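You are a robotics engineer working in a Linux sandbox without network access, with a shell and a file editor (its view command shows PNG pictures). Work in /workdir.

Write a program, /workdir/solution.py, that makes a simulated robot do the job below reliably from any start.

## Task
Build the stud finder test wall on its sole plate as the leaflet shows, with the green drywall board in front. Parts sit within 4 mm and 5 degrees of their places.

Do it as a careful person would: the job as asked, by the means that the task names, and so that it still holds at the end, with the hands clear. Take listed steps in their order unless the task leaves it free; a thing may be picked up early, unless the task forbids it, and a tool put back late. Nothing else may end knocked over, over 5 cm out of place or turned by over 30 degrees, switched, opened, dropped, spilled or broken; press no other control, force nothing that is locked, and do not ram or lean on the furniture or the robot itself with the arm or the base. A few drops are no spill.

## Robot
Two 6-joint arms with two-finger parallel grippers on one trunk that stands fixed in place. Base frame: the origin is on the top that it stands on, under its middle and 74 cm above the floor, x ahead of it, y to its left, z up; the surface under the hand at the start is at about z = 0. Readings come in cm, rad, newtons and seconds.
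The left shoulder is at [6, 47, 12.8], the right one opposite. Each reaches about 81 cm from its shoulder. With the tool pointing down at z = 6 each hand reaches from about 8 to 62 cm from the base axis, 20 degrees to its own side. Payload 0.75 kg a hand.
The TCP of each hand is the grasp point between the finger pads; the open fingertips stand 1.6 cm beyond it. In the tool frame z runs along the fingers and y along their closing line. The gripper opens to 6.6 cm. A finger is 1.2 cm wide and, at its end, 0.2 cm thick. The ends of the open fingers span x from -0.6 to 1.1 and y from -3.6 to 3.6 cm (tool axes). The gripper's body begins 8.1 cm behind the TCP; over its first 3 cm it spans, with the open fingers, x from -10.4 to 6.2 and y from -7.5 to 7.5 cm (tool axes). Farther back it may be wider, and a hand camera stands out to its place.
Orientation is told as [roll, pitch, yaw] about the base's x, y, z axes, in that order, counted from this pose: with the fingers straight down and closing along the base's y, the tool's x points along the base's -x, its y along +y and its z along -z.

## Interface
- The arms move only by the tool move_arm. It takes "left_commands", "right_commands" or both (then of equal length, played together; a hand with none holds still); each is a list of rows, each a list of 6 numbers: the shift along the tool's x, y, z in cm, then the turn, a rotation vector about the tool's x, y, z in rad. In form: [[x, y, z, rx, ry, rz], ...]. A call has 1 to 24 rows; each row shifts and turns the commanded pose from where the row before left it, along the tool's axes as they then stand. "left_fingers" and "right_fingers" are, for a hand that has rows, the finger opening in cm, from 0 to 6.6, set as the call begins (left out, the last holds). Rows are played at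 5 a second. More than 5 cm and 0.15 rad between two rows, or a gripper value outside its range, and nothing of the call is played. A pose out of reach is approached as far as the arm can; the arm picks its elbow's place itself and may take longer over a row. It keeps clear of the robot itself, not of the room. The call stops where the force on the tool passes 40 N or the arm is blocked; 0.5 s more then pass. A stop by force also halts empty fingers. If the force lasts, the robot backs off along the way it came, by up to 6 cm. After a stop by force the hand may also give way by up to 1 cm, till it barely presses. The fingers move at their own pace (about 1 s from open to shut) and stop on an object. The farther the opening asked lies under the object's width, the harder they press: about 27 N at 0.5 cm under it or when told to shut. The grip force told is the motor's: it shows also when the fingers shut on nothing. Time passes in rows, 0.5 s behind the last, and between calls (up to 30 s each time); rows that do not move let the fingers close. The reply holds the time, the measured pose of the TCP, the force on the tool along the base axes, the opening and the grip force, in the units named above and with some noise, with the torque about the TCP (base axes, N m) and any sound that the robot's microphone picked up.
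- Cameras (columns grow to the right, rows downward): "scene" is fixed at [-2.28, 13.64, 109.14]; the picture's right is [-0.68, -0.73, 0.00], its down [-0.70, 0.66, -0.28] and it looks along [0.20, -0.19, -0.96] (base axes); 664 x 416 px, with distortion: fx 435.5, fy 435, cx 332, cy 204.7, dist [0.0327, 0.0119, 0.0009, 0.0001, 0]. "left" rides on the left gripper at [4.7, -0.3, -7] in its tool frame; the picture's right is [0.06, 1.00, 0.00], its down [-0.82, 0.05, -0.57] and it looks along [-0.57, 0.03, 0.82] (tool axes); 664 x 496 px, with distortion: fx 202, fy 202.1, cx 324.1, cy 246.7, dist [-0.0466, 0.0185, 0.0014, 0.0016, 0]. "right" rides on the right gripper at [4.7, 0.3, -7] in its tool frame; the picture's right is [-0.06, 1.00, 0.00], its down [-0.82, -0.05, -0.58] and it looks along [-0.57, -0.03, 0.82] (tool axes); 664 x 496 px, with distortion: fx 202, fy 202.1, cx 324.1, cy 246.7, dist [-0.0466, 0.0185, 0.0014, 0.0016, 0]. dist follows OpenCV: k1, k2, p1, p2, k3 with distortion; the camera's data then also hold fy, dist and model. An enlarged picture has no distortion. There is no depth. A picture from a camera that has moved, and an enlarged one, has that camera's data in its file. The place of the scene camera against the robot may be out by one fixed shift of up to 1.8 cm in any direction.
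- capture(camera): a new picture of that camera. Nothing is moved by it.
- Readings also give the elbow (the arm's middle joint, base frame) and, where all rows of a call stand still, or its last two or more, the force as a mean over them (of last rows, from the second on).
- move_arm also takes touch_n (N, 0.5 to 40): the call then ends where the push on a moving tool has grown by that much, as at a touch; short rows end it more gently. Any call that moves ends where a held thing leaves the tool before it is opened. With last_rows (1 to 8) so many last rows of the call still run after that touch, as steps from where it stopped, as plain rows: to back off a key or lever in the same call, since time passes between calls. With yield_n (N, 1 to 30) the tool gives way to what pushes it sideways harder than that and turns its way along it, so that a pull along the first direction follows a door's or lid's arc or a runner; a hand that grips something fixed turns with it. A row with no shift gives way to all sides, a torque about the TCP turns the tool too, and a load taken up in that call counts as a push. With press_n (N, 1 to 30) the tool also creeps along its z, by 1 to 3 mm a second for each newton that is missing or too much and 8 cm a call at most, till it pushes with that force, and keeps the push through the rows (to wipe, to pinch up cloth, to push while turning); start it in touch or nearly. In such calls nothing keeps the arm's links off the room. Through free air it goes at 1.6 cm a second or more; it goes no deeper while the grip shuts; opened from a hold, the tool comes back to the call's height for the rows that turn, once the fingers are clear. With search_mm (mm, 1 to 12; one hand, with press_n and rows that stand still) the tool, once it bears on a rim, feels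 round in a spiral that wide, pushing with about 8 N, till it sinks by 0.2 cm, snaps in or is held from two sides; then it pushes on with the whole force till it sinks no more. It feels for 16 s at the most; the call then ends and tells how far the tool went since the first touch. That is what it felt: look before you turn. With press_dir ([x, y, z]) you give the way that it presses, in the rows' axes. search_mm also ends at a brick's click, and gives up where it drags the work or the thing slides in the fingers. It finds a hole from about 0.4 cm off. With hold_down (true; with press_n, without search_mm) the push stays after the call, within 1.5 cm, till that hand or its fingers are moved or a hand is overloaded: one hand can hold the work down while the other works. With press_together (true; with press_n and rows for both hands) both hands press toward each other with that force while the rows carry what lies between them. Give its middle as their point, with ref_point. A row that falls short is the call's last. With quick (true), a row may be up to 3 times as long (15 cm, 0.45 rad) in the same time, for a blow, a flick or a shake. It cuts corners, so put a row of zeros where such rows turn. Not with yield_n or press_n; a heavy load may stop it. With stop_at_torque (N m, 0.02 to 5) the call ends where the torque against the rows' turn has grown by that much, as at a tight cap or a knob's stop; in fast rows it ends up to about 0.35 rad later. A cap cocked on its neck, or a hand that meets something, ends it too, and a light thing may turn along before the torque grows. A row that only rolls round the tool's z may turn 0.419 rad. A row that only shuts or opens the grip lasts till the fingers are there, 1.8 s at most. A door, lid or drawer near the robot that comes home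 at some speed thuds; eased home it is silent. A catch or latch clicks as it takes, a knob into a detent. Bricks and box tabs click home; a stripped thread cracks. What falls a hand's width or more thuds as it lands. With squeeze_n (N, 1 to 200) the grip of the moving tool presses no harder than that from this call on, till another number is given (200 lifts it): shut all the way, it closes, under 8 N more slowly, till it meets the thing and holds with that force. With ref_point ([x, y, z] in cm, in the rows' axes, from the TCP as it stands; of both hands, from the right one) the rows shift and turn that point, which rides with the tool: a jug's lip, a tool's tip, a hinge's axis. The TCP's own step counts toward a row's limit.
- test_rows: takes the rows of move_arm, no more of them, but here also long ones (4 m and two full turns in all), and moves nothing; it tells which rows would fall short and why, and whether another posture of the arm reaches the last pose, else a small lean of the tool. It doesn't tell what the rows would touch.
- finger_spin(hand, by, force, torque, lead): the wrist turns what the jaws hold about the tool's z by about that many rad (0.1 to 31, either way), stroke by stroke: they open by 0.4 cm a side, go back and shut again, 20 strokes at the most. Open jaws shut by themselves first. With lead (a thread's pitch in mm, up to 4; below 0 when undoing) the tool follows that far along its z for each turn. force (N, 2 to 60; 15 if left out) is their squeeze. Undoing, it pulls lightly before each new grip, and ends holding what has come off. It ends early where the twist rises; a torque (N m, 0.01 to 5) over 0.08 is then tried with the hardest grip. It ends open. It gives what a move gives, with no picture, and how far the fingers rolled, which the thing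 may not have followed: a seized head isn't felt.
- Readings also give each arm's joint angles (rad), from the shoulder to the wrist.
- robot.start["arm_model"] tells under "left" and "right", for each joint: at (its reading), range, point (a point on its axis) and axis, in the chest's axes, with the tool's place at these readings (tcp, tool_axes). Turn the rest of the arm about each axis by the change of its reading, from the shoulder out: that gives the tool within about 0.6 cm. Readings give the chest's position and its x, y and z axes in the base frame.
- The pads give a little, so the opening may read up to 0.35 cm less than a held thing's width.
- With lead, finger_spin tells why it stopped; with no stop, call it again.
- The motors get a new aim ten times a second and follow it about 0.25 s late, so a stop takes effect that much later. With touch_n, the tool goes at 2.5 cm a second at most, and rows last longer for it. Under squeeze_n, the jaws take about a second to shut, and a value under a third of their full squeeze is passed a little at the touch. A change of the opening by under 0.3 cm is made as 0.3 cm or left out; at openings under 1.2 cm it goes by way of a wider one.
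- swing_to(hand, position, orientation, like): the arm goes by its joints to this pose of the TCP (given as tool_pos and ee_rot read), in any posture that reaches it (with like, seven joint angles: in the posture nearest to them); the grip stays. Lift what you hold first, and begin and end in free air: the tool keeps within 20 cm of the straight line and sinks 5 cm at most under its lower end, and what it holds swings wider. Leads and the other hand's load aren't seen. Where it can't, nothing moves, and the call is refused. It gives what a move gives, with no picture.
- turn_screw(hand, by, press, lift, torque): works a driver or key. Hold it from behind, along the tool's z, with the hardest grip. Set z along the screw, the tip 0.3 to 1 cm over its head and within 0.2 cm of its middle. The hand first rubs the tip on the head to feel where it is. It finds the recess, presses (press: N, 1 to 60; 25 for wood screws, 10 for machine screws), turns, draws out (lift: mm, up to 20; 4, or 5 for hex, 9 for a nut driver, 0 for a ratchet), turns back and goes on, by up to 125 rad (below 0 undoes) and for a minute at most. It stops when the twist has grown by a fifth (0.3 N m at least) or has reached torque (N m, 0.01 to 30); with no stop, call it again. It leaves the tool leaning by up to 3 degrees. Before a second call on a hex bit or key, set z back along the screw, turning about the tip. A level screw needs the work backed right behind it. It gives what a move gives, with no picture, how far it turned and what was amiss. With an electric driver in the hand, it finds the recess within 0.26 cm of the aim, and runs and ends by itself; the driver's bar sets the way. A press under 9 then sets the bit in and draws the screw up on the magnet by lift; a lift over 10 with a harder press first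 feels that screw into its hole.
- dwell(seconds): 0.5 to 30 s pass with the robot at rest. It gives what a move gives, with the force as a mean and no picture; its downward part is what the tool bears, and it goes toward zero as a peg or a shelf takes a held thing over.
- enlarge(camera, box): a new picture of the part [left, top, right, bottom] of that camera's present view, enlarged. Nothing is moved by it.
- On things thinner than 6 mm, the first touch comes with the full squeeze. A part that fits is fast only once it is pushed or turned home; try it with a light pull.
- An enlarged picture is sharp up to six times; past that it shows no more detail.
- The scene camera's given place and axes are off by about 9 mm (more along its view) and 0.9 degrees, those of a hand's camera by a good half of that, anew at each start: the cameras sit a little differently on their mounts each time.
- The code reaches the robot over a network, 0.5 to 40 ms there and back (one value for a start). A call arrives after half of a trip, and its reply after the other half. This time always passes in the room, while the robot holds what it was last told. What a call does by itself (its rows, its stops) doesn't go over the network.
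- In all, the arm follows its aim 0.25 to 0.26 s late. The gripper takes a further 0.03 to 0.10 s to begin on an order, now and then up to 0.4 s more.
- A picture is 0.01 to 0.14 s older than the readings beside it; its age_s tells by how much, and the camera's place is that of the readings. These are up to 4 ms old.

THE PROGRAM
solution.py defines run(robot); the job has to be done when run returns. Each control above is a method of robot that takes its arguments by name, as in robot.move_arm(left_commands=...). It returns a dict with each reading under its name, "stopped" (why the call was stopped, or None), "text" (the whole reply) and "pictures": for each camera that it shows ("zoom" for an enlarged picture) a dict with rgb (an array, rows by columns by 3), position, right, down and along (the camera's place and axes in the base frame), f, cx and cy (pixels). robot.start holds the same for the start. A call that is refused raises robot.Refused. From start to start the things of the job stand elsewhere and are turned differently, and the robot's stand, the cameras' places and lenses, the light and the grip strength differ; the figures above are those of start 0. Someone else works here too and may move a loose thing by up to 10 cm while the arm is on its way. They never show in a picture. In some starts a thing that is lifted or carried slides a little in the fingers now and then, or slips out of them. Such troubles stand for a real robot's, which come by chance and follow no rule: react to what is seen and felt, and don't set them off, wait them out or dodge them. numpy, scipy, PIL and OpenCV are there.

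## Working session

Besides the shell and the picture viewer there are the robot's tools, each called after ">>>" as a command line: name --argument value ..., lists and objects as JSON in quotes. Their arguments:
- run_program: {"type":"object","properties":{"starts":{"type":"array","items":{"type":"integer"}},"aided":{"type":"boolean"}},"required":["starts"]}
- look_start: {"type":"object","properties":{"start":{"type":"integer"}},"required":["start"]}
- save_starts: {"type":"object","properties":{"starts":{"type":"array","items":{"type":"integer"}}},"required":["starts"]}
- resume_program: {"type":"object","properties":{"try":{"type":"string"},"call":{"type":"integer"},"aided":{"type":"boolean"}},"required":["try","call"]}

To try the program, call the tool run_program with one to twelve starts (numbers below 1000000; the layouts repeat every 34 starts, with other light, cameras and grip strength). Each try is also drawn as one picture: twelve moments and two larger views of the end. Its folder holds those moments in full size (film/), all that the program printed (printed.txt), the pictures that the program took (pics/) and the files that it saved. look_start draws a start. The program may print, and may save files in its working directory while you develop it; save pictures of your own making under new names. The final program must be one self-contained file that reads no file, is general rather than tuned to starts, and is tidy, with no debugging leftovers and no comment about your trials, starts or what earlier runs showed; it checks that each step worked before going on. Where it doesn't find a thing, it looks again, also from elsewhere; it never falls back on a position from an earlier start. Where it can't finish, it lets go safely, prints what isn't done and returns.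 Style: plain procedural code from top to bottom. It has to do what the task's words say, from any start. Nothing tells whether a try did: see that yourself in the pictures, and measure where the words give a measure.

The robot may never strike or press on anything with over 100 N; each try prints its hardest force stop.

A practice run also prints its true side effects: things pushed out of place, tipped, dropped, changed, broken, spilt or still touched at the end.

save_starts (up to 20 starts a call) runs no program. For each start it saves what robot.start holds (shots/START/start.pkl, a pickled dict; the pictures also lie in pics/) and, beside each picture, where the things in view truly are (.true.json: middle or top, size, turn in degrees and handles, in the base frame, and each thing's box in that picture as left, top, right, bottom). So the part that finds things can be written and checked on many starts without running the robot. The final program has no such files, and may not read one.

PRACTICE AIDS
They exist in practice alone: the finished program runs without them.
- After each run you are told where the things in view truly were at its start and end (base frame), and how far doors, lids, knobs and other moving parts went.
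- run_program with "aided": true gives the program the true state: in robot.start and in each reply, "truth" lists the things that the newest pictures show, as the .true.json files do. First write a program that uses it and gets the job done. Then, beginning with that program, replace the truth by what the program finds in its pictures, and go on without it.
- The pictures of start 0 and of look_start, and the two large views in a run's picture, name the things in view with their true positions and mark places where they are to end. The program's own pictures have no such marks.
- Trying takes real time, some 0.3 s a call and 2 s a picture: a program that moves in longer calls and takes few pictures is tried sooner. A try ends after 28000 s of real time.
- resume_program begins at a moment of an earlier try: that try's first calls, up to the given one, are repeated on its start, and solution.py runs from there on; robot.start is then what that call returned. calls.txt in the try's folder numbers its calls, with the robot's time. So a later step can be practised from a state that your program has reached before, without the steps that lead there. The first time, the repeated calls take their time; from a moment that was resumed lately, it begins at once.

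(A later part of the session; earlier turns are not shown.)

```bash
cd /workdir && cat src/40_arms.py src/50_paths.py
```

```text
# ---------------------------------------------------------------- arms
# An arm is a dict with its joint readings "q" and the joints last commanded, "aim".  Its "errors"
# lead from the readings to the truth: a twist of the base, a lasting offset and a passing slack
# for each joint, and a twist of the tool.  They are estimated by a Kalman filter.

SLACK = np.array([0.25, 0.3, 0.3, 0.35, 0.35, 0.35]) * DEG


def new_arm(hand):
    base = np.r_[1.8, 1.8, 0.3, np.array([0.3, 0.3, 2.0]) * DEG]
    offsets = np.array([0.8, 0.8, 1.0, 3.0, 2.5, 2.5]) * DEG
    spread = np.r_[base, offsets, SLACK, 0.15, 0.1, 0.2, np.full(3, 0.6 * DEG)]
    return dict(hand=hand, errors=np.zeros(24), cov=np.diag(spread ** 2), q=None, aim=None,
                play=np.zeros(6), in_step=False, wall=ELBOW_ROOM)


def links(hand, q):
    """Poses of the upper arm, the forearm and the tool at joint angles q."""
    upper = shift(*SHOULDERS[hand]) @ spin(2, q[..., 0]) @ spin(1, q[..., 1] + CROOK)
    fore = upper @ shift(0, 0, UPPER_ARM) @ spin(1, q[..., 2] - CROOK)
    wrist = fore @ shift(0, 0, FOREARM) @ spin(2, q[..., 3]) @ spin(1, q[..., 4])
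    return upper, fore, wrist @ spin(2, q[..., 5]) @ shift(0, 0, WRIST)


def solve(hand, T):
    """Joint angles, with the elbow up, that put the tool at T."""
    x, y, z = np.moveaxis(T[..., :3, 3] - WRIST * T[..., :3, 2] - SHOULDERS[hand], -1, 0)
    waist, reach = np.arctan2(y, x), np.sqrt(x * x + y * y + z * z)
    upper, fore = (np.arccos(z / reach) + sign * np.arccos(
        np.clip((a * a + reach ** 2 - b * b) / (2 * a * reach), -1, 1))
        for sign, a, b in ((-1, UPPER_ARM, FOREARM), (1, FOREARM, UPPER_ARM)))
    W = spin(1, -fore) @ spin(2, -waist) @ T
    return np.stack([waist, upper - CROOK, fore - upper + CROOK,
                     np.arctan2(W[..., 1, 2], W[..., 0, 2]), np.arccos(W[..., 2, 2].clip(-1, 1)),
                     np.arctan2(W[..., 2, 1], -W[..., 2, 0])], -1)


def true_links(arm, q, errors=None):
    errors = arm["errors"] if errors is None else errors
    upper, fore, tool = links(arm["hand"], q + errors[6:12] + errors[12:18])
    base = twist(errors[:6])
    return base @ upper, base @ fore, base @ tool @ twist(errors[18:])


def tool_of(arm):
    return true_links(arm, arm["q"])[2]


def joints_for(arm, T):
    """The readings at which the tool truly is at T; not a number where it cannot get there."""
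    errors = arm["errors"]
    true = solve(arm["hand"], inverse(twist(errors[:6])) @ T @ inverse(twist(errors[18:])))
    q = true - errors[6:12] - errors[12:18]
    within = ((q > LOWEST) & (q < HIGHEST)).all(-1) & (true[..., 2] > LOWEST[2])
    return np.where(within[..., None], q, np.nan)


def droop(q):
    """How far the arm's weight pulls each joint past its aim."""
    upper, fore = np.sin(q[..., 1] + CROOK), np.sin(q[..., 1] + q[..., 2])
    shoulder, elbow, none = 0.15 + 0.78 * upper + 0.63 * fore, 0.6 * fore, 0 * upper
    return np.stack([none, shoulder, elbow, none, none, none], -1) * DEG


def friction(q):
    """How far each joint's aim has to lead before it moves; the shoulder's grows with its load."""
    return np.array([0.3, 0.06, 0.38, 0, 0, 0.14]) * DEG + (0, 0.58, 0, 0, 0, 0) * abs(droop(q))


def gap_to_base(arm, q):
    """How far the hand is from where the robot would halt it, short of that arm's own base."""
    corners = [(x, y, -9.5) for x, wide in ((3, 7.5), (-3, 7.5), (6.2, 2), (-5, 0))
               for y in (-wide, wide)]
    points = apply(links(arm["hand"], q)[2], corners) - SHOULDERS[arm["hand"]]
    radius, height = np.linalg.norm(points[..., :2], axis=-1), points[..., 2]
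    return np.maximum(radius - 10.4 + 0.3 * np.maximum(height + 0.8, 0), height - 8.2).min(-1)


def gap_to_wall(arm, q):
    """How far the elbow is from the wall at that arm's side of the bench."""
    elbow = apply(true_links(arm, q)[0], [(-2, 0, 31)])[..., 0, :]
    return arm["wall"] - SIDE[arm["hand"]] * elbow[..., 1] - 4


def take_reading(arm, q):
    """Note new readings; the further the joints went, the less of their old slack is left."""
    if arm["q"] is not None:
        kept = np.exp(-np.abs(q - arm["q"]).sum() / 1.2)
        arm["errors"][12:18] *= kept
        arm["cov"][12:18] *= kept
        arm["cov"][:, 12:18] *= kept
        arm["cov"][12:18, 12:18] += np.diag((1 - kept ** 2) * SLACK ** 2)
    arm["q"] = q


def sensitivity(arm, q):
    """How the tool's true pose at q changes with each of the arm's errors."""
    back = inverse(true_links(arm, q)[2])
    return np.array([untwist(back @ true_links(arm, q, arm["errors"] + 1e-5 * e)[2]) / 1e-5
                     for e in np.eye(24)]).T


def expect(arm, view):
    """Give a view the pose at which the arm's errors put it, and that pose's covariance."""
    view["slopes"] = sensitivity(arm, view["q"])
    view["T"] = view["prior"] = true_links(arm, view["q"])[2]
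    view["cov"] = view["slopes"] @ arm["cov"] @ view["slopes"].T
    view["cov"] += np.diag(np.square([0.01] * 3 + [0.03 * DEG] * 3))


def learn(arm, view):
    """Correct the arm's errors by what the fit of a view has shown."""
    gain = arm["cov"] @ view["slopes"].T @ np.linalg.inv(view["cov"])
    arm["errors"] += gain @ untwist(inverse(view["prior"]) @ view["T"])
    arm["cov"] -= gain @ (view["cov"] - view["fitted"]) @ gain.T
    arm["cov"] = (arm["cov"] + arm["cov"].T) / 2
    arm["cov"][12:18, 12:18] += np.eye(6) * (0.06 * DEG) ** 2
    for _ in range(2):
        arm["errors"] += gain @ untwist(inverse(true_links(arm, view["q"])[2]) @ view["T"])


def arm_solids(arm, q=None, opening=None):
    upper, fore, tool = true_links(arm, arm["q"] if q is None else q)
    return [solid(upper, (-8, 3, -4.5, 4.5, -3, UPPER_ARM + 3)),
            solid(fore, (-3.3, 3.3, -3.5, 3.5, -3, FOREARM + 2)),
            hand_solid(tool, arm["opening"] if opening is None else opening)]


# ---------------------------------------------------------------- moving
# The world is a dict with the "robot", its "arms" and the "things" that have been found.

def ask(world, control, **arguments):
    try:
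        return getattr(world["robot"], control)(**arguments)
    except world["robot"].Refused as refusal:
        raise Trouble(f"{control} was refused: {refusal}")


def read_tool(reply, hand):
    rotation = Rotation.from_euler("xyz", reply[hand + "_ee_rot"]).as_matrix()
    return pose(rotation, reply[hand + "_tool_pos"]) @ DOWN


def note(world, reply):
    """Take in the readings of a reply; held parts move with their hands."""
    for hand, arm in world["arms"].items():
        take_reading(arm, solve(hand, read_tool(reply, hand)))
        arm.update(opening=reply[hand + "_opening"], posture=list(reply[hand + "_joint angles"]))
    for thing in world["things"].values():
        if thing.get("hand"):
            thing["T"] = tool_of(world["arms"][thing["hand"]]) @ thing["grip"]


def rows_of(hand, aims):
    """The rows that lead from the first joint aim through the others."""
    poses = links(hand, np.array(aims))[2]
    return [untwist(inverse(a) @ b).tolist() for a, b in zip(poses, poses[1:])]


def play(world, hand, aims, opening=None):
    """Send the hand through a list of joint aims."""
    arm = world["arms"][hand]
    aims = [arm["aim"], *aims]
    sizes = np.linalg.norm(np.reshape(rows_of(hand, aims), (-1, 2, 3)), axis=2) / (4.5, 0.135)
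    aims = np.vstack([np.linspace(a, b, int(size.max()) + 2)[1:]
                      for a, b, size in zip(aims, aims[1:], sizes)])
    fingers = {} if opening is None else {hand + "_fingers": float(min(opening, WIDE_OPEN))}
    lag = arm["aim"] - arm["q"]
    for batch in np.split(aims, range(24, len(aims), 24)):
        rows = rows_of(hand, [arm["aim"], *batch])
        reply = ask(world, "move_arm", **{hand + "_commands": rows}, **fingers)
        note(world, reply)
        trouble = reply["stopped"] or "out of reach" in reply["text"] and "out of reach"
        arm["aim"] = batch[-1]
        if trouble:
            arm.update(aim=arm["q"] - droop(arm["q"]), play=np.zeros(6), in_step=False)
        for name, thing in world["things"].items():
            if thing.get("hand") == hand and (arm["opening"] < thing["width"] - 0.45
                                              or "left the tool" in reply["text"]):
                del thing["hand"]
                raise Trouble(f"the {name} slipped out of the fingers")
        if trouble:
            raise Trouble(f"the {hand} arm was stopped: {trouble}")
    band = friction(arm["q"])
    arm["play"] = np.clip(arm["play"] + arm["aim"] - arm["q"] - lag, -band, band)


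def rest(world, hand, rows=1, opening=None):
    play(world, hand, [world["arms"][hand]["aim"]] * rows, opening)


def swing(world, hand, q):
    """Go by the joints to a pose nearby, which sets the command afresh."""
    arm, T = world["arms"][hand], links(hand, q)[2]
    angles = Rotation.from_matrix((T @ DOWN)[:3, :3]).as_euler("xyz")
    reply = ask(world, "swing_to", hand=hand, position=T[:3, 3].tolist(),
                orientation=angles.tolist(), like=arm["posture"])
    note(world, reply)
    arm.update(aim=q, play=np.zeros(6), in_step=not reply["stopped"])


def pace(hand, path, step):
    """Aims along a path of joint angles, about step cm apart, that start and stop gently."""
    points = links(hand, path)[2][:, :3, 3]
    lengths = np.maximum(np.linalg.norm(np.diff(points, axis=0), axis=1),
                         32 * np.abs(np.diff(path, axis=0)).sum(1) / 1.4)
    along = np.r_[0, np.cumsum(lengths + 1e-9)]
    count = int(along[-1] / step + 1.9 * min(1, along[-1] / step)) + 1
    speed = np.minimum(np.minimum(np.arange(count), np.arange(count)[::-1]) + 1, 3)
    marks = along[-1] * np.cumsum(speed) / speed.sum()
    return np.stack([np.interp(marks, along, joint) for joint in path.T], 1)


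def between(A, B, count):
    """Poses on the straight way from A to B."""
    move = untwist(inverse(A) @ B)
    return np.array([A @ twist(move * share) for share in np.linspace(0, 1, count)])


def follow(world, hand, path, step):
    """Take the joints along a path.  Each is first taken through its dead band, and none sets out
    far ahead of where it is, so that whatever is in the way is only pressed lightly."""
    arm = world["arms"][hand]
    if np.isnan(path).any():
        raise Trouble(f"the {hand} arm cannot reach")
    way, band = path[-1] - arm["q"], friction(arm["q"])
    lead = np.where(abs(way) > 0.07 * DEG, np.sign(way) * band - arm["play"], 0)
    most = band + 0.8 * DEG
    lead = np.clip(arm["aim"] + lead - arm["q"] + droop(arm["q"]), -most, most)
    aims = pace(hand, np.vstack([arm["q"], path]), step)
    aims = aims - droop(aims) + lead
    play(world, hand, np.vstack([aims, aims[-1]]))


def glide(world, hand, T, step=1.0):
    """Move the tool straight to T."""
    arm = world["arms"][hand]
    follow(world, hand, joints_for(arm, between(tool_of(arm), T, 8)[1:]), step)


def nod(arm, q, points, depth):
    """Joints that lower points on the tool by the shoulder alone, which strays least."""
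    point = apply(true_links(arm, q)[2], points).mean(0)
    return q + np.eye(6)[1] * depth / np.linalg.norm(point[:2] - SHOULDERS[arm["hand"]][:2])


def trim(arm, T, points):
    """Joints that bring points on the tool near to where T puts them, without bending the wrist,
    which only moves in jerks."""
    def error(q):
        tool = true_links(arm, q)[2]
        return np.r_[(apply(tool, points) - apply(T, points)).ravel(),
                     2 * untwist(inverse(T) @ tool)[3:]]

    smooth = np.eye(6)[[0, 1, 2, 5]]
    now = error(arm["q"])
    slopes = np.array([error(arm["q"] + 1e-4 * joint) - now for joint in smooth]).T / 1e-4
    return arm["q"] - np.linalg.lstsq(slopes, now, rcond=None)[0] @ smooth


def miss(arm, q, T, points):
    """How far points on the tool are from where T puts them: sideways and in height."""
    error = apply(true_links(arm, q)[2], points) - apply(T, points)
    return np.array([np.linalg.norm(error[:, :2], axis=1).max(), abs(error[:, 2]).max()])


def settle(world, hand, T, sideways, height, points=(PAD,), tries=5, step=1.5):
    """Go to T, and correct till the points are that near; the demand eases with each try."""
    arm = world["arms"][hand]
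    for attempt in range(tries):
        allowed = np.array([sideways, height]) * (1 + attempt / tries)
        off = miss(arm, arm["q"], T, points)
        if (off < allowed).all():
            return
        q = trim(arm, T, points)
        askew = np.linalg.norm(untwist(inverse(T) @ true_links(arm, q)[2])[3:])
        enough = (miss(arm, q, T, points) < 0.6 * allowed).all()
        if off.max() < 1.2 and askew < 1.2 * DEG and enough:
            follow(world, hand, q[None], step)
        else:
            glide(world, hand, T, step)


# ---------------------------------------------------------------- paths

def surface(boxes, spacing):
    """Points on the faces of boxes."""
    points = []
    for middle, half in boxes:
        marks = [np.linspace(-1, 1, int(np.ceil(2 * abs(h) / spacing)) + 1) for h in half]
        lattice = np.array(list(itertools.product(*marks)))
        points.append(middle + lattice[(abs(lattice) == 1).any(1)] * half)
    return np.vstack(points)


def room(world):
    """The table; the post and a wall at either side of the bench; and the arms' bases."""
    left, right = (SIDE[hand] * world["arms"][hand]["wall"] for hand in HANDS)
    bases = [solid(twist(arm["errors"][:6]) @ shift(*SHOULDERS[hand][:2], 0),
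                   (-18, 10, -10, 10, 0, 2.5), (-14, 5.5, -5.5, 5.5, 0, 16))
             for hand, arm in world["arms"].items()]
    return [solid(np.eye(4), (-99, 99, -99, 99, -99, 0)),
            solid(np.eye(4), (-99, 99, left, 199, 0, 99), (-99, 99, -199, right, 0, 99),
                  (-6, 6, -6, 6, 0, 7), (-16, 3, -3, 3, 0, 60), (-25, 3, -10, 10, 50, 80))] + bases


def obstacles(world, hand, without=(), more=()):
    """Boxes for the room, the other arm, and the things that this hand does not hold."""
    things = [thing for name, thing in world["things"].items()
              if name not in without and thing.get("hand") != hand]
    return solids(things + room(world) + arm_solids(world["arms"][OTHER[hand]]) + list(more))


def outline_of_hand(world, hand, opening):
    """Points on the hand and on what it holds, in the tool frame."""
    points = [surface(hand_solid(None, opening)["shape"]["boxes"], 2.4)]
    points += [apply(thing["grip"], surface(thing["shape"]["boxes"], 2.0))
               for thing in world["things"].values() if thing.get("hand") == hand]
    return np.vstack(points)


def distances(boxes, points):
    """The distance of each point from the nearest of the boxes; below zero within one."""
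    middle = (points.min(0) + points.max(0)) / 2
    beyond = np.maximum(abs(apply(boxes[0], middle[None])) - boxes[1], 0)
    away = np.linalg.norm(beyond, axis=-1)[:, 0]
    near = away <= max(away.min(), np.linalg.norm(points - middle, axis=1).max() + 9)
    outside = abs(apply(boxes[0][near], points)) - boxes[1][near]
    return (np.linalg.norm(np.maximum(outside, 0), axis=-1) + np.minimum(outside.max(-1), 0)).min(0)


def clearance(arm, q, points, boxes):
    """The gap between the boxes and the arm with the points on its hand, at readings q."""
    upper, fore, tool = true_links(arm, q)
    bones = np.vstack([apply(upper, [(-2, 0, z) for z in (16, 21, 26, 31)]),
                       apply(fore, [(0, 0, z) for z in range(4, 31, 4)])])
    return min(distances(boxes, apply(tool, points)).min(), distances(boxes, bones).min() - 4,
               3 * gap_to_base(arm, q))


def bearings(hand, T):
    """A tool pose as azimuth, radius and height about the shoulder, then yaw, lean and tilt."""
    x, y = T[:2, 3] - SHOULDERS[hand][:2]
    yaw, pitch, tilt = Rotation.from_matrix((T @ DOWN)[:3, :3]).as_euler("ZYX")
    azimuth = np.arctan2(y, x)
    return np.array([azimuth, np.hypot(x, y), T[2, 3], wrap(yaw - azimuth), -pitch, tilt])


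def from_bearings(hand, u):
    """The tool poses that have these bearings."""
    azimuth, radius, height, yaw, lean, tilt = np.moveaxis(np.asarray(u, float), -1, 0)
    T = spin(2, azimuth + yaw) @ spin(1, -lean) @ spin(0, tilt) @ DOWN
    T[..., :3, 3] = np.stack([radius * np.cos(azimuth), radius * np.sin(azimuth), height], -1)
    T[..., :2, 3] += SHOULDERS[hand][:2]
    return T


def span(a, b):
    return np.linalg.norm((b - a) * (45, 1, 1, 12, 15, 15), axis=-1)


def route(world, hand, goal, opening, gap):
    """Legs of joint angles that take the tool to a goal which has at least that gap around it."""
    arm = world["arms"][hand]
    boxes, points = obstacles(world, hand), outline_of_hand(world, hand, opening)
    ends = np.array([bearings(hand, tool_of(arm)), bearings(hand, goal)])
    end_joints = [arm["q"], joints_for(arm, goal)]
    if np.isnan(end_joints[1]).any():
        raise Trouble(f"the {hand} arm cannot reach")
    end_gaps = np.array([clearance(arm, q, points, boxes) for q in end_joints])
    if end_gaps[1] < gap:
        raise Trouble(f"no room for the {hand} arm")

    def leg(a, b, margin):
        """The joints from a to b, if the gaps on the way keep to the margin or widen towards it."""
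        u = np.linspace(a, b, int(span(a, b) / 2) + 3)
        path = joints_for(arm, from_bearings(hand, u))
        path[span(u, ends[0]) < 1e-6] = arm["q"]
        if np.isnan(path[[0, -1]]).any():
            return None
        if not (abs(np.diff(path, axis=0)) < 0.3).all():
            path = np.linspace(path[0], path[-1], len(u))
        widening = (end_gaps - 0.25 + 0.07 * margin * span(u[:, None], ends)).min(1)
        needed, order = np.minimum(margin, widening), np.argsort(np.arange(len(u)) * 0.618 % 1)
        clear = all(clearance(arm, path[i], points, boxes) >= needed[i] for i in order)
        return path if clear else None

    random = np.random.default_rng(0)
    modest = (-0.35, -18, -2, -0.3, 0, 0), (0.35, 4, 24, 0.3, 0, 0)
    bold = (-0.5, -14, -2, -0.5, -0.4, 0), (0.5, 14, 24, 0.5, 0.6, 0)
    for margin, detours in ((4.0, modest), (2.5, modest), (1.2, modest), (2.5, bold), (1.2, bold)):
        direct = leg(*ends, margin)
        if direct is not None:
            return [direct]
        vias = []
        for end, far in (ends, ends[::-1]):
            tries = end + random.uniform(*detours, (70, 6))
            tries[::2] = end + (tries[::2] - end) * (0.1, 0.6, 1, 0, 1, 0)
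            tries = sorted(tries, key=lambda via: span(end, via) + span(via, far))
            vias.append([end] + [via for via in tries if leg(end, via, margin) is not None][:24])
        ways = [[ends[0], a, b, ends[1]] for a, b in itertools.product(*vias)]
        for way in sorted(ways, key=lambda way: span(np.array(way[1:]), np.array(way[:-1])).sum()):
            if leg(way[1], way[2], margin) is not None:
                legs = [leg(a, b, margin) for a, b in zip(way, way[1:]) if span(a, b) > 1e-6]
                if all(path is not None for path in legs):
                    return legs
    raise Trouble(f"no free way for the {hand} arm")


def travel(world, hand, goal, opening=None, gap=-0.5):
    """Take the tool to a goal by a way that keeps clear of everything known."""
    arm = world["arms"][hand]
    legs = route(world, hand, goal, max(arm["opening"], opening or 0), gap)
    if not arm["in_step"]:
        with contextlib.suppress(Trouble):
            swing(world, hand, arm["q"] - droop(arm["q"]))
    for path in legs:
        aims = pace(hand, np.vstack([arm["aim"], path[1:] - droop(path[1:])]), 3.6)
        play(world, hand, np.vstack([aims] + [aims[-1]] * 2 * (path is legs[-1])), opening)


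def station(hand, inward, radius, height, lean):
    """A pose with the hand turned inward, by that many degrees, from straight ahead."""
    return from_bearings(hand, (-SIDE[hand] * inward * DEG, radius, height, 0, lean * DEG, 0))


def park(world, hand):
    home = station(hand, 22, 20, 34, 3)
    if np.linalg.norm(tool_of(world["arms"][hand])[:3, 3] - home[:3, 3]) > 3:
        travel(world, hand, home, WIDE_OPEN)
```

```bash
cd /workdir && cat src/70_planning.py; ls -t runs | head -5
```

```text
# ---------------------------------------------------------------- planning
# A hold is the tool's pose in a part's frame.  A spot is a pose at which the part rests, with the
# heights above it between which the hand has to work.

def holds(kind, fallen):
    """The ways to take a part between the pads, each with a cost.  Leaning adds to the reach; so
    does a hold near one end, which is a last resort because the part may then tip."""
    height, end, step = {"stud": (9.8, 0, 90), "pipe": (13.8, 0, 15),
                         "plate": (1.15, 9, 180), "board": (12.2, 6, 180)}[kind]
    leans, spots = (-12, 0, 10, 20, 28, 36, 44, 52, 62, 72), [(x, 0) for x in ticks(end, 3)]
    if fallen:
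        leans, spots, step = range(-132, 133, 12), [(0, 0), (0, -3.5), (0, -7)], max(step, 90)
    ways = list(itertools.product(spots, range(0, 360, step), leans))
    poses = [flat(x, 0, height + z, yaw * DEG) @ spin(1, -lean * DEG) @ DOWN @ shift(*-PAD)
             for (x, z), yaw, lean in ways]
    costs = [np.hypot(x, z) / 5 + 2 * (0 < abs(x) == end) + (min(abs(lean), 72) / 42) ** 2
             for (x, z), _, lean in ways]
    return np.array(poses), np.array(costs)


def width_in(shape, hold):
    half = shape["boxes"][0][1]
    return 2 * half[int(abs(hold[1, 1]) > 0.7)]


def spread_for(world, name, width):
    """How wide the fingers open to take a part: narrowly if it is in the wall."""
    thing = world["things"][name]
    ease = 2.6 if distance_from_wall(world, thing) > 0 else EASE[thing["shape"]["kind"]]
    return min(WIDE_OPEN, width + ease)


def strain(arm, T):
    """A cost for tool poses that grows near the joints' limits; infinite out of reach."""
    q = joints_for(arm, T)
    spare = np.minimum(q - LOWEST, HIGHEST - q)
    spare = np.concatenate([spare, gap_to_base(arm, q)[..., None] / 8], -1)
    cost = 2 * np.exp(-spare / 0.1).sum(-1) + 0.2 * q[..., 3] ** 2 + 0.03 * q[..., 5] ** 2
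    free = (spare.min(-1) > 0.04) & (gap_to_wall(arm, q) > 0.3)
    return np.where(free, cost + np.exp((0.6 - q[..., 2]) / 0.25), np.inf)


def crowding(arm, T, points, boxes):
    """A cost for a tool pose that grows as the hand nears the boxes."""
    q, tips = joints_for(arm, T), points[:, 2] > -2.6
    gaps = clearance(arm, q, points[tips], boxes), clearance(arm, q, points[~tips], boxes)
    if gaps[0] < -0.7 or gaps[1] < -0.3:
        return np.inf
    return max(0, 0.9 - gaps[0]) ** 2 + 0.5 * max(0, 2.0 - gaps[1]) ** 3


def within_reach(world, hand, T):
    """Ask the robot whether it would take the tool to T, and a little nearer to that arm's base."""
    arm = world["arms"][hand]
    nearer = from_bearings(hand, bearings(hand, T) - (0, 0.8, 0, 0, 0, 0))
    goals = joints_for(arm, np.array([T, nearer]))
    q = goals[0 if np.isnan(goals[1]).any() else 1]
    rows = rows_of(hand, np.linspace(arm["aim"], q - droop(q), 9))
    return "last pose" not in ask(world, "test_rows", **{hand + "_commands": rows})["text"]


def seats(world, name):
    """Where a part is to sit in the wall: every pose that will do."""
    seat = world["things"]["sole plate"]["T"] @ shift(*world["places"][name])
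    yaws = {"stud": (0, 180), "pipe": range(0, 360, 15)}.get(kit()[name]["kind"], (0,))
    return [seat @ spin(2, yaw * DEG) for yaw in yaws]


def sits(world, name):
    """Whether a part, as last seen, is in its place with a margin."""
    thing = world["things"][name]
    middle = shift(*thing["shape"]["boxes"][0][0])
    errors = np.array([untwist(inverse(seat @ middle) @ thing["T"] @ middle)
                       for seat in seats(world, name)])
    errors[:, 5] *= thing["shape"]["kind"] != "pipe"
    sizes = np.linalg.norm(errors.reshape(-1, 2, 3), axis=2)
    return bool((sizes < (0.3, 3.5 * DEG)).all(1).any())


def through_hole(world, name, seat):
    """A pipe's seat, tipped to pass through its hole in the top plate as that now lies."""
    plate = inverse(seat) @ world["things"]["top plate"]["T"]
    hole = apply(plate, (world["places"][name][0], 0, 1.8))
    return seat @ pose(turn(*np.cross((0, 0, 1), unit(hole))))


def laid_flat(thing):
    """The pose of a fallen part flat on its lowest side, with its middle on the z axis."""
    (middle, half), rise = thing["shape"]["boxes"][0], thing["T"][2, :3]
    up = np.sign(rise) * (abs(rise) == abs(rise).max())
    lying = pose(turn(*np.cross(up, (0, 0, np.pi / 2))), (0, 0, abs(up) @ half))
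    return lying @ shift(*np.negative(middle))


def relays(world, name):
    """Free places on the table where a part can be set down to be taken anew."""
    thing = world["things"][name]
    shape, kind = thing["shape"], thing["shape"]["kind"]
    yaws = {"stud": range(0, 180, 30), "plate": range(0, 360, 20)}.get(kind, ())
    turned = [spin(2, yaw * DEG) for yaw in yaws]
    if not upright(thing):
        turned += [spin(2, yaw * DEG) @ laid_flat(thing) for yaw in range(0, 360, 30)]
    if not turned:
        return []
    poses = grid(turned, np.arange(12, 46, 3), ticks(40, 4))
    points = apply(poses, surface(shape["boxes"][:1], 4))
    points[..., 2] = 1.5
    others = [other for key, other in world["things"].items() if key != name]
    boxes = solids(others + room(world)[1:])
    gaps = np.array([distances(boxes, footprint).min() for footprint in points])
    return list(poses[gaps > (2.0 if kind == "plate" else 3.5)])


def plan(world, name):
    """The cost, hand, hold and spot of a part's next move, and whether that spot is its seat."""
    thing = world["things"][name]
    shape, kind = thing["shape"], thing["shape"]["kind"]
    poses, costs = holds(kind, not upright(thing))
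    ends = seats(world, name)
    spots = np.array([thing["T"]] + ends + relays(world, name))
    low, high = np.zeros(len(spots)), np.full(len(spots), 6.0)
    low[1:1 + len(ends)], high[1:1 + len(ends)] = RELEASE[kind], GATES[kind][0] + 2.5
    ways = list(itertools.product(HANDS, poses))
    reaches = np.array([grid([np.eye(4)], [0], [0], heights) @ spots for heights in (low, high)])
    table = np.array([strain(world["arms"][hand], reaches @ hold).mean(0) for hand, hold in ways])
    table += np.tile(costs, 2)[:, None] / 2
    if kind == "pipe":
        table[np.tile(apply(poses, [PAD])[:, 0, 2] < WALL_TOP - FLOOR, 2), 1:1 + len(ends)] = np.inf
    for failed_hand, failed in world["failures"].get(name, []):
        apart = np.linalg.norm((poses - failed)[:, :3] * (2, 2, 2, 0.25), axis=(1, 2))
        table[[hand == failed_hand for hand, _ in ways], 0] += 0.7 * np.exp(-apart ** 2 / 2)
    checked, scenes = np.zeros(table.shape, bool), {}
    while True:
        first = table[:, :1] + table
        second = table + table[:, 1:1 + len(ends)].min(1, keepdims=True)
        total = first.min(0) + second.min(0) + 2.0
        total[0], total[1:1 + len(ends)] = np.inf, first.min(0)[1:1 + len(ends)]
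        spot = total.argmin()
        if np.isinf(total[spot]):
            return np.inf, None
        way, then = first[:, spot].argmin(), second[:, spot].argmin()
        steps = [(way, 0), (way, spot)]
        if spot > len(ends):
            steps += [(then, spot), (then, 1 + table[then, 1:1 + len(ends)].argmin())]
        if all(checked[step] for step in steps):
            hand, hold = ways[way]
            barred = [j for j in (0, spot)
                      if not all(within_reach(world, hand, T @ hold) for T in reaches[:, j])]
            if not barred:
                return total[spot], (hand, hold, spots[spot], spot <= len(ends))
            table[way, barred] = np.inf
        for i, j in [step for step in steps if not checked[step]]:
            hand, hold = ways[i]
            width = width_in(shape, hold)
            key = hand, width + 1.0 if 0 < j <= len(ends) else spread_for(world, name, width)
            if key not in scenes:
                scenes[key] = outline_of_hand(world, *key), obstacles(world, hand, [name])
            points, boxes = scenes[key]
            tool = raised(spots[j], low[j]) @ hold
            table[i, j] += crowding(world["arms"][hand], tool, points, boxes)
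            palm = points[points[:, 2] < -4.1]
            if distances(solids([dict(thing, T=inverse(hold))]), palm).min() < 0.7:
                table[i] = np.inf
            checked[i, j] = True


def choose(world, name):
    """The best plan for a part; either end of a fallen pipe may become its top."""
    thing = world["things"][name]
    poses, plans = [thing["T"]], []
    if thing["shape"]["kind"] == "pipe" and not upright(thing):
        poses.append(thing["T"] @ shift(0, 0, 15.8) @ spin(0, np.pi))
    for T in poses:
        thing["T"] = T
        plans.append((*plan(world, name), T))
    cost, move, thing["T"] = min(plans, key=lambda entry: entry[0])
    if np.isinf(cost):
        raise Trouble(f"no way to bring the {name} to its place")
    return move


def foot_of(shape):
    """The corners of a part's underside; for a pipe, which may turn freely, its middle."""
    half = shape["boxes"][0][1]
    return rectangle(0, 0, 0, 2 * half[0], 2 * half[1]) * (shape["kind"] != "pipe")


def corners_of(thing):
    return apply(thing["T"], surface(thing["shape"]["boxes"], 99))


def wall_of(world, name=None):
    """What stands of the wall, and one more thing."""
    return {key: thing for key, thing in world["things"].items()
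            if key in (name, "sole plate") or thing.get("seated")}


def insight(view, thing, wall, blockers):
    """What a view would tell of a thing's pose against the wall, as an inverse covariance."""
    known = []
    for group in ([thing], wall):
        rows = []
        for member in group:
            others = [other for other in wall + [thing] if other is not member] + blockers
            _, X, along = edges_in_view(view, member, others)
            slope = np.c_[-along[:, 1], along[:, 0]] / X[:, 2:]
            T = inverse(thing["T"]) @ camera_of(view)
            gradient = np.c_[slope, -(slope * X[:, :2]).sum(1) / X[:, 2]] @ T[:3, :3].T
            rows.append(np.c_[gradient, np.cross(apply(T, X), gradient)])
        known.append(np.vstack(rows).T @ np.vstack(rows) * 150 ** 2 + 1e-3 * np.eye(6))
    return known[0] @ np.linalg.solve(known[0] + known[1], known[1])


def vantages(world, hand, name, T):
    """Poses, best first, from which the free hand sees how a part at T stands to the wall.

    A board is best seen from the front, where its outline shows against the table; seen end-on,
    its end is easily taken for the end of its slot.
    """
    arm, holder = world["arms"][hand], world["arms"][OTHER[hand]]
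    thing, wall = dict(world["things"][name], T=T), list(wall_of(world).values())
    wall = [member for member in wall if member is not world["things"][name]]
    blockers = [other for key, other in world["things"].items() if key not in wall_of(world, name)]
    known, solid_arm = np.diag(1 / np.square([0.3] * 3 + [2 * DEG] * 3)), []
    if thing.get("hand"):
        view = dict(blank_view(holder), T=T @ inverse(thing["grip"]))
        known = known + insight(view, thing, wall, blockers)
        q = joints_for(holder, view["T"])
        solid_arm = arm_solids(holder, None if np.isnan(q).any() else q)
    work = T[:3, 3] + (0, 0, 2)
    toward = np.arctan2(*(SHOULDERS[hand] - work)[1::-1])
    poses = []
    for azimuth, elevation, distance, below in itertools.product(
            toward + ticks(80 * DEG, 16 * DEG), (22, 34, 48), (25, 32, 41), (12, 35, 55)):
        facing = spin(2, azimuth + np.pi) @ spin(1, (elevation - 90) * DEG) @ DOWN
        eye = work - distance * facing[:3, 2]
        poses.append(shift(*eye) @ facing @ spin(1, below * DEG) @ shift(*-arm["mount"][:3, 3]))
    poses = np.array(poses)
    away = np.linalg.norm(poses[:, :3, 3] - tool_of(arm)[:3, 3], axis=1)
    costs = strain(arm, poses) / 2 + away / 150
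    view, points = blank_view(arm), outline_of_hand(world, hand, WIDE_OPEN)
    clutter = solid(shift(*world["things"]["sole plate"]["T"][:3, 3]), (24, 99, -99, 99, 0, 13))
    boxes = obstacles(world, hand, more=solid_arm + [thing, clutter])
    levers = np.array([np.c_[np.eye(3), np.cross(np.eye(3), p).T][:2]
                       for p in foot_of(thing["shape"])])
    for i in np.flatnonzero(costs < 2.5):
        if poses[i, 2, 3] < 9 or clearance(arm, joints_for(arm, poses[i]), points, boxes) < 4.5:
            costs[i] = np.inf
            continue
        gained = insight(dict(view, T=poses[i]), thing, wall, blockers + solid_arm)
        doubts = levers @ np.linalg.inv(known + gained) @ np.swapaxes(levers, 1, 2)
        costs[i] += np.log(np.trace(doubts, axis1=1, axis2=2).max()) - 9
        if thing["shape"]["kind"] == "board":
            behind_it = apply(inverse(T) @ poses[i], arm["mount"][:3, 3])[1]
            costs[i] += np.interp(behind_it, (-16, -4, 4, 16), (0, 3, 3, 1.5))
    return poses[np.argsort(costs)[:np.sum(costs < 0)]]
031_start4102
031_start4105
031_start4111
031_start4113
031_start4096
```

```bash
cd /workdir/runs/031_start4102 && ls && cat printed.txt | head -20 && wc -l calls.txt && sed -n 1,3p calls.txt | cut -c1-400 && sed -n 1,146p ../../src/10_head.py
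```

```text
calls.txt
film
film.png
pics
printed.txt
solution.py
Looking again: the right arm cannot reach
Looking again: the plywood board is no longer where it was
Looking again: the right arm was stopped: stopped in row 5 (right hand): the held thing left the tool; the commanded pose is now the measured one
The wall is built.
700 calls.txt
1 0.9 s swing_to
2 6.3 s move_arm
3 7.8 s move_arm
"""Build the stud finder test wall on its sole plate.

The parts are found by matching edge models in the hand cameras' pictures.  The sole plate is
screwed down, so each picture of it also tells how far that arm's readings are from the truth.
Lengths are in cm, angles in rad, and poses are 4 x 4 matrices in the robot's base frame.
"""
import contextlib
import functools
import itertools

import cv2
import numpy as np
from scipy.spatial.transform import Rotation

DEG = np.pi / 180
HANDS = ("left", "right")
SIDE = {"left": 1, "right": -1}
OTHER = {"left": "right", "right": "left"}

# The arms: link lengths, the crook of the upper arm, and each joint's range.
SHOULDERS = {"left": (6, 47, 12.8), "right": (6, -47, 12.8)}
UPPER_ARM, FOREARM, WRIST, CROOK = 30.585, 30.0, 19.97, 0.196
LOWEST = np.array([-2.4, -1.7, CROOK + 0.16, -2.2, 0.22, -2.95])
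HIGHEST = np.array([2.4, 1.17, 2.95, 2.2, 2.12, 2.95])
DOWN = np.diag([-1.0, 1.0, -1.0, 1.0])
PAD = np.array([0.38, 0.0, 0.9])
WIDE_OPEN = 6.6

# The ways in which a part can slide between the pads: along x and z, and about y.
SLIDES = np.array([1, 0, 1, 0, 1, 0])

# The room at either side of the robot's middle, and of the sole plate in the middle of its bench.
ELBOW_ROOM, BENCH = 60.5, 73

# The kit.  The sole plate's x runs from the copper end to the blue end, and its y to the back.
FLOOR, SOLE_TOP, WALL_TOP = 1.2, 3.2, 14.3
STUD_X, SHOULDER_Z, SLOT_Y = 10.8, 11.3, 3.2
COPPER_X, WHITE_X, BLUE_X = -5.4, 3.8, 7.4

# Heights above its seat at which a part meets an opening, and the height at which it is let go.
GATES = {"stud": (2.0,), "plate": (2.0,), "pipe": (13.1, 2.0), "board": (2.0,)}
RELEASE = {"stud": 0.0, "plate": 0.0, "pipe": 0.7, "board": 1.3}
OVERHEAD = 18.5

# How much wider than a part the fingers open when it is in the wall.
EASE = {"stud": 1.6, "plate": 1.6, "pipe": 0.9, "board": 0.5}

# How closely a part is lined up over an opening, and how far past the rim it is then aimed.
AIM = {"stud": 0.07, "plate": 0.13, "pipe": 0.035, "board": 0.09}
PRESS = {"stud": 0.7, "plate": 0.7, "pipe": 0.55, "board": 0.65}

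# How far off the pose of a part may be: in the fingers (tool frame), let go over its seat,
# down in its seat, and once it has been measured there.
GRIP_SPREAD = np.array([0.3, 0.06, 0.3, 0.6 * DEG, 4 * DEG, 0.6 * DEG])
SEAT_SPREAD = np.array([0.15, 0.15, 0.4, 2 * DEG, 2 * DEG, 1 * DEG])
SNUG_SPREAD = np.array([0.04, 0.04, 0.01, 2 * DEG, 2 * DEG, 0.5 * DEG])
WALL_SPREAD = np.array([0.05, 0.05, 0.02, 0.3 * DEG, 0.3 * DEG, 0.3 * DEG])

# Rounds of places from which to look over the table: degrees inward, radius, height and lean.
ROUNDS = ([(75, 26, 33, -2), (52, 25, 34, 7), (28, 31, 34, 6), (-5, 17, 33, 0), (22, 20, 34, 3)],
          [(88, 20, 32, 0), (62, 36, 32, 8), (40, 38, 32, 8), (8, 28, 33, 0), (45, 14, 33, 0)],
          [(70, 14, 31, 0), (50, 29, 30, 0), (15, 12, 31, 0), (-20, 13, 31, 0)])

# Colours as log(red / green) and log(blue / green), then the spread of each.
COLOURS = {
    "pine": (0.215, -0.335, 0.07, 0.11),
    "steel": (0.0, 0.0, 0.05, 0.05),
    "copper": (0.6, -0.66, 0.13, 0.24),
    "white": (0.045, -0.055, 0.045, 0.055),
    "blue": (-0.38, 0.44, 0.22, 0.17),
    "plywood": (0.345, -0.46, 0.07, 0.12),
    "green": (-0.085, -0.14, 0.04, 0.05),
}


class Trouble(Exception):
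    """A step did not go as planned."""


# A ValueError comes from a fit or a plan that has nothing to work on.
MISHAPS = (Trouble, ValueError)


# ---------------------------------------------------------------- poses

def pose(rotation=np.eye(3), position=(0, 0, 0)):
    T = np.eye(4)
    T[:3, :3], T[:3, 3] = rotation, position
    return T


def turn(*vector):
    return cv2.Rodrigues(np.array(vector, float))[0]


def shift(*position):
    return pose(position=position)


def spin(axis, angle):
    """Turns about the x, y or z axis (0, 1, 2) by each of the angles."""
    T = np.zeros(np.shape(angle) + (4, 4)) + np.eye(4)
    a, b = (axis + 1) % 3, (axis + 2) % 3
    T[..., a, a] = T[..., b, b] = np.cos(angle)
    T[..., a, b], T[..., b, a] = -np.sin(angle), np.sin(angle)
    return T


def flat(x, y, z, yaw):
    return pose(turn(0, 0, yaw), (x, y, z))


def twist(v):
    return pose(turn(*v[3:]), v[:3])


def untwist(T):
    return np.r_[T[:3, 3], Rotation.from_matrix(T[:3, :3]).as_rotvec()]


def inverse(T):
    return pose(T[:3, :3].T, -T[:3, :3].T @ T[:3, 3])


def apply(T, points):
    if T.ndim == 2:
        return np.asarray(points, float) @ T[:3, :3].T + T[:3, 3]
    return np.asarray(points, float) @ np.swapaxes(T[..., :3, :3], -1, -2) + T[..., None, :3, 3]


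def raised(T, height):
    return shift(0, 0, height) @ T


def unit(v):
    return v / (np.linalg.norm(v, axis=-1, keepdims=True) + 1e-12)


def yaw_of(T):
    return np.arctan2(T[1, 0], T[0, 0])


def wrap(angle):
    return (angle + np.pi) % (2 * np.pi) - np.pi
```

```bash
cd /workdir/runs/031_start4102 && sed -n 500,700p calls.txt | awk '{printf "%s:%s:%s  ", $1,$2,$4} NR%8==0{print ""}'; ls pics | tail -70 | tr '\n' ' '
```

```text
500:831.4:move_arm  501:833.9:move_arm  502:835.6:move_arm  503:840.9:move_arm  504:843.8:move_arm  505:843.8:capture  506:846.1:move_arm  507:846.1:capture  
508:848.7:move_arm  509:848.7:capture  510:852.0:move_arm  511:852.0:capture  512:854.4:move_arm  513:854.4:capture  514:857.7:move_arm  515:857.7:capture  
516:860.0:move_arm  517:860.0:capture  518:862.6:move_arm  519:862.6:capture  520:865.9:move_arm  521:865.9:capture  522:868.5:move_arm  523:868.5:capture  
524:893.3:test_rows  525:893.3:test_rows  526:893.3:test_rows  527:893.3:test_rows  528:898.6:move_arm  529:899.7:move_arm  530:899.7:capture  531:901.8:move_arm  
532:901.8:capture  533:903.5:move_arm  534:908.8:move_arm  535:909.9:move_arm  536:913.0:move_arm  537:913.0:capture  538:915.4:move_arm  539:915.4:capture  
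540:917.9:move_arm  541:917.9:capture  542:921.3:move_arm  543:921.3:capture  544:923.6:move_arm  545:923.6:capture  546:927.0:move_arm  547:927.0:capture  
548:929.3:move_arm  549:929.3:capture  550:931.8:move_arm  551:931.8:capture  552:935.2:move_arm  553:935.2:capture  554:937.7:move_arm  555:937.7:capture  
556:962.1:test_rows  557:962.1:test_rows  558:962.1:test_rows  559:962.1:test_rows  560:967.4:move_arm  561:968.7:move_arm  562:968.7:capture  563:970.8:move_arm  
564:970.8:capture  565:972.5:move_arm  566:974.2:move_arm  567:974.2:capture  568:975.4:move_arm  569:977.3:move_arm  570:978.6:move_arm  571:979.9:move_arm  
572:979.9:capture  573:981.4:move_arm  574:982.7:move_arm  575:984.0:move_arm  576:985.3:move_arm  577:986.6:move_arm  578:989.0:move_arm  579:990.7:move_arm  
580:993.2:move_arm  581:994.9:move_arm  582:995.6:swing_to  583:1000.9:move_arm  584:1002.0:move_arm  585:1005.1:move_arm  586:1005.1:capture  587:1007.5:move_arm  
588:1007.5:capture  589:1010.0:move_arm  590:1010.0:capture  591:1013.3:move_arm  592:1013.3:capture  593:1015.7:move_arm  594:1015.7:capture  595:1019.0:move_arm  
596:1019.0:capture  597:1021.4:move_arm  598:1021.4:capture  599:1023.9:move_arm  600:1023.9:capture  601:1027.2:move_arm  602:1027.2:capture  603:1029.8:move_arm  
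604:1029.8:capture  605:1052.9:test_rows  606:1052.9:test_rows  607:1052.9:test_rows  608:1052.9:test_rows  609:1058.0:move_arm  610:1058.0:capture  611:1060.3:move_arm  
612:1060.3:capture  613:1062.0:move_arm  614:1063.8:move_arm  615:1064.7:move_arm  616:1064.7:capture  617:1066.5:move_arm  618:1066.5:capture  619:1067.8:move_arm  
620:1068.7:move_arm  621:1069.6:move_arm  622:1071.9:move_arm  623:1074.4:move_arm  624:1078.3:move_arm  625:1080.7:move_arm  626:1084.8:move_arm  627:1084.8:enlarge  
628:1087.5:move_arm  629:1088.4:move_arm  630:1094.1:move_arm  631:1094.1:enlarge  632:1094.2:enlarge  633:1101.0:move_arm  634:1102.0:move_arm  635:1102.1:enlarge  
636:1102.2:enlarge  637:1104.9:move_arm  638:1106.0:move_arm  639:1107.1:move_arm  640:1108.0:move_arm  641:1108.0:enlarge  642:1108.1:enlarge  643:1110.6:move_arm  
644:1110.6:enlarge  645:1110.7:enlarge  646:1113.4:move_arm  647:1116.2:move_arm  648:1117.8:move_arm  649:1117.9:enlarge  650:1118.0:enlarge  651:1122.3:swing_to  
652:1123.6:move_arm  653:1129.0:move_arm  654:1132.3:move_arm  655:1137.0:move_arm  656:1137.1:test_rows  657:1137.1:test_rows  658:1137.1:test_rows  659:1137.1:test_rows  
660:1141.6:move_arm  661:1141.6:capture  662:1143.9:move_arm  663:1143.9:capture  664:1145.6:move_arm  665:1147.3:move_arm  666:1147.3:capture  667:1149.4:move_arm  
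668:1149.4:capture  669:1150.5:move_arm  670:1152.8:move_arm  671:1155.3:move_arm  672:1159.0:move_arm  673:1161.6:move_arm  674:1165.3:move_arm  675:1167.4:move_arm  
676:1167.4:enlarge  677:1170.3:move_arm  678:1173.0:move_arm  679:1178.7:move_arm  680:1178.7:enlarge  681:1178.8:enlarge  682:1184.0:move_arm  683:1185.1:move_arm  
684:1185.1:enlarge  685:1185.2:enlarge  686:1187.9:move_arm  687:1188.8:move_arm  688:1190.3:move_arm  689:1190.3:enlarge  690:1190.4:enlarge  691:1193.5:move_arm  
692:1195.2:move_arm  693:1197.9:move_arm  694:1199.6:move_arm  695:1199.6:enlarge  696:1199.7:enlarge  697:1204.0:swing_to  698:1205.2:move_arm  699:1210.5:move_arm  
700:1215.3:move_arm  644_left.json 644_left.png 646_left.json 646_left.png 648_right.json 648_right.png 650_right.json 650_right.png 652_right.json 652_right.png 654_right.json 654_right.png 656_right.json 656_right.png 662_right.json 662_right.png 664_right.json 664_right.png 668_right.json 668_right.png 670_right.json 670_right.png 680_zoom.json 680_zoom.png 684_zoom.json 684_zoom.png 685_zoom.json 685_zoom.png 688_zoom.json 688_zoom.png 689_zoom.json 689_zoom.png 694_zoom.json 694_zoom.png 695_zoom.json 695_zoom.png 697_zoom.json 697_zoom.png 698_zoom.json 698_zoom.png 702_zoom.json 702_zoom.png 703_zoom.json 703_zoom.png 715_right.json 715_right.png 717_right.json 717_right.png 720_right.json 720_right.png 722_right.json 722_right.png 730_zoom.json 730_zoom.png 734_zoom.json 734_zoom.png 735_zoom.json 735_zoom.png 738_zoom.json 738_zoom.png 739_zoom.json 739_zoom.png 744_zoom.json 744_zoom.png 745_zoom.json 745_zoom.png 750_zoom.json 750_zoom.png 751_zoom.json 751_zoom.png 
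```

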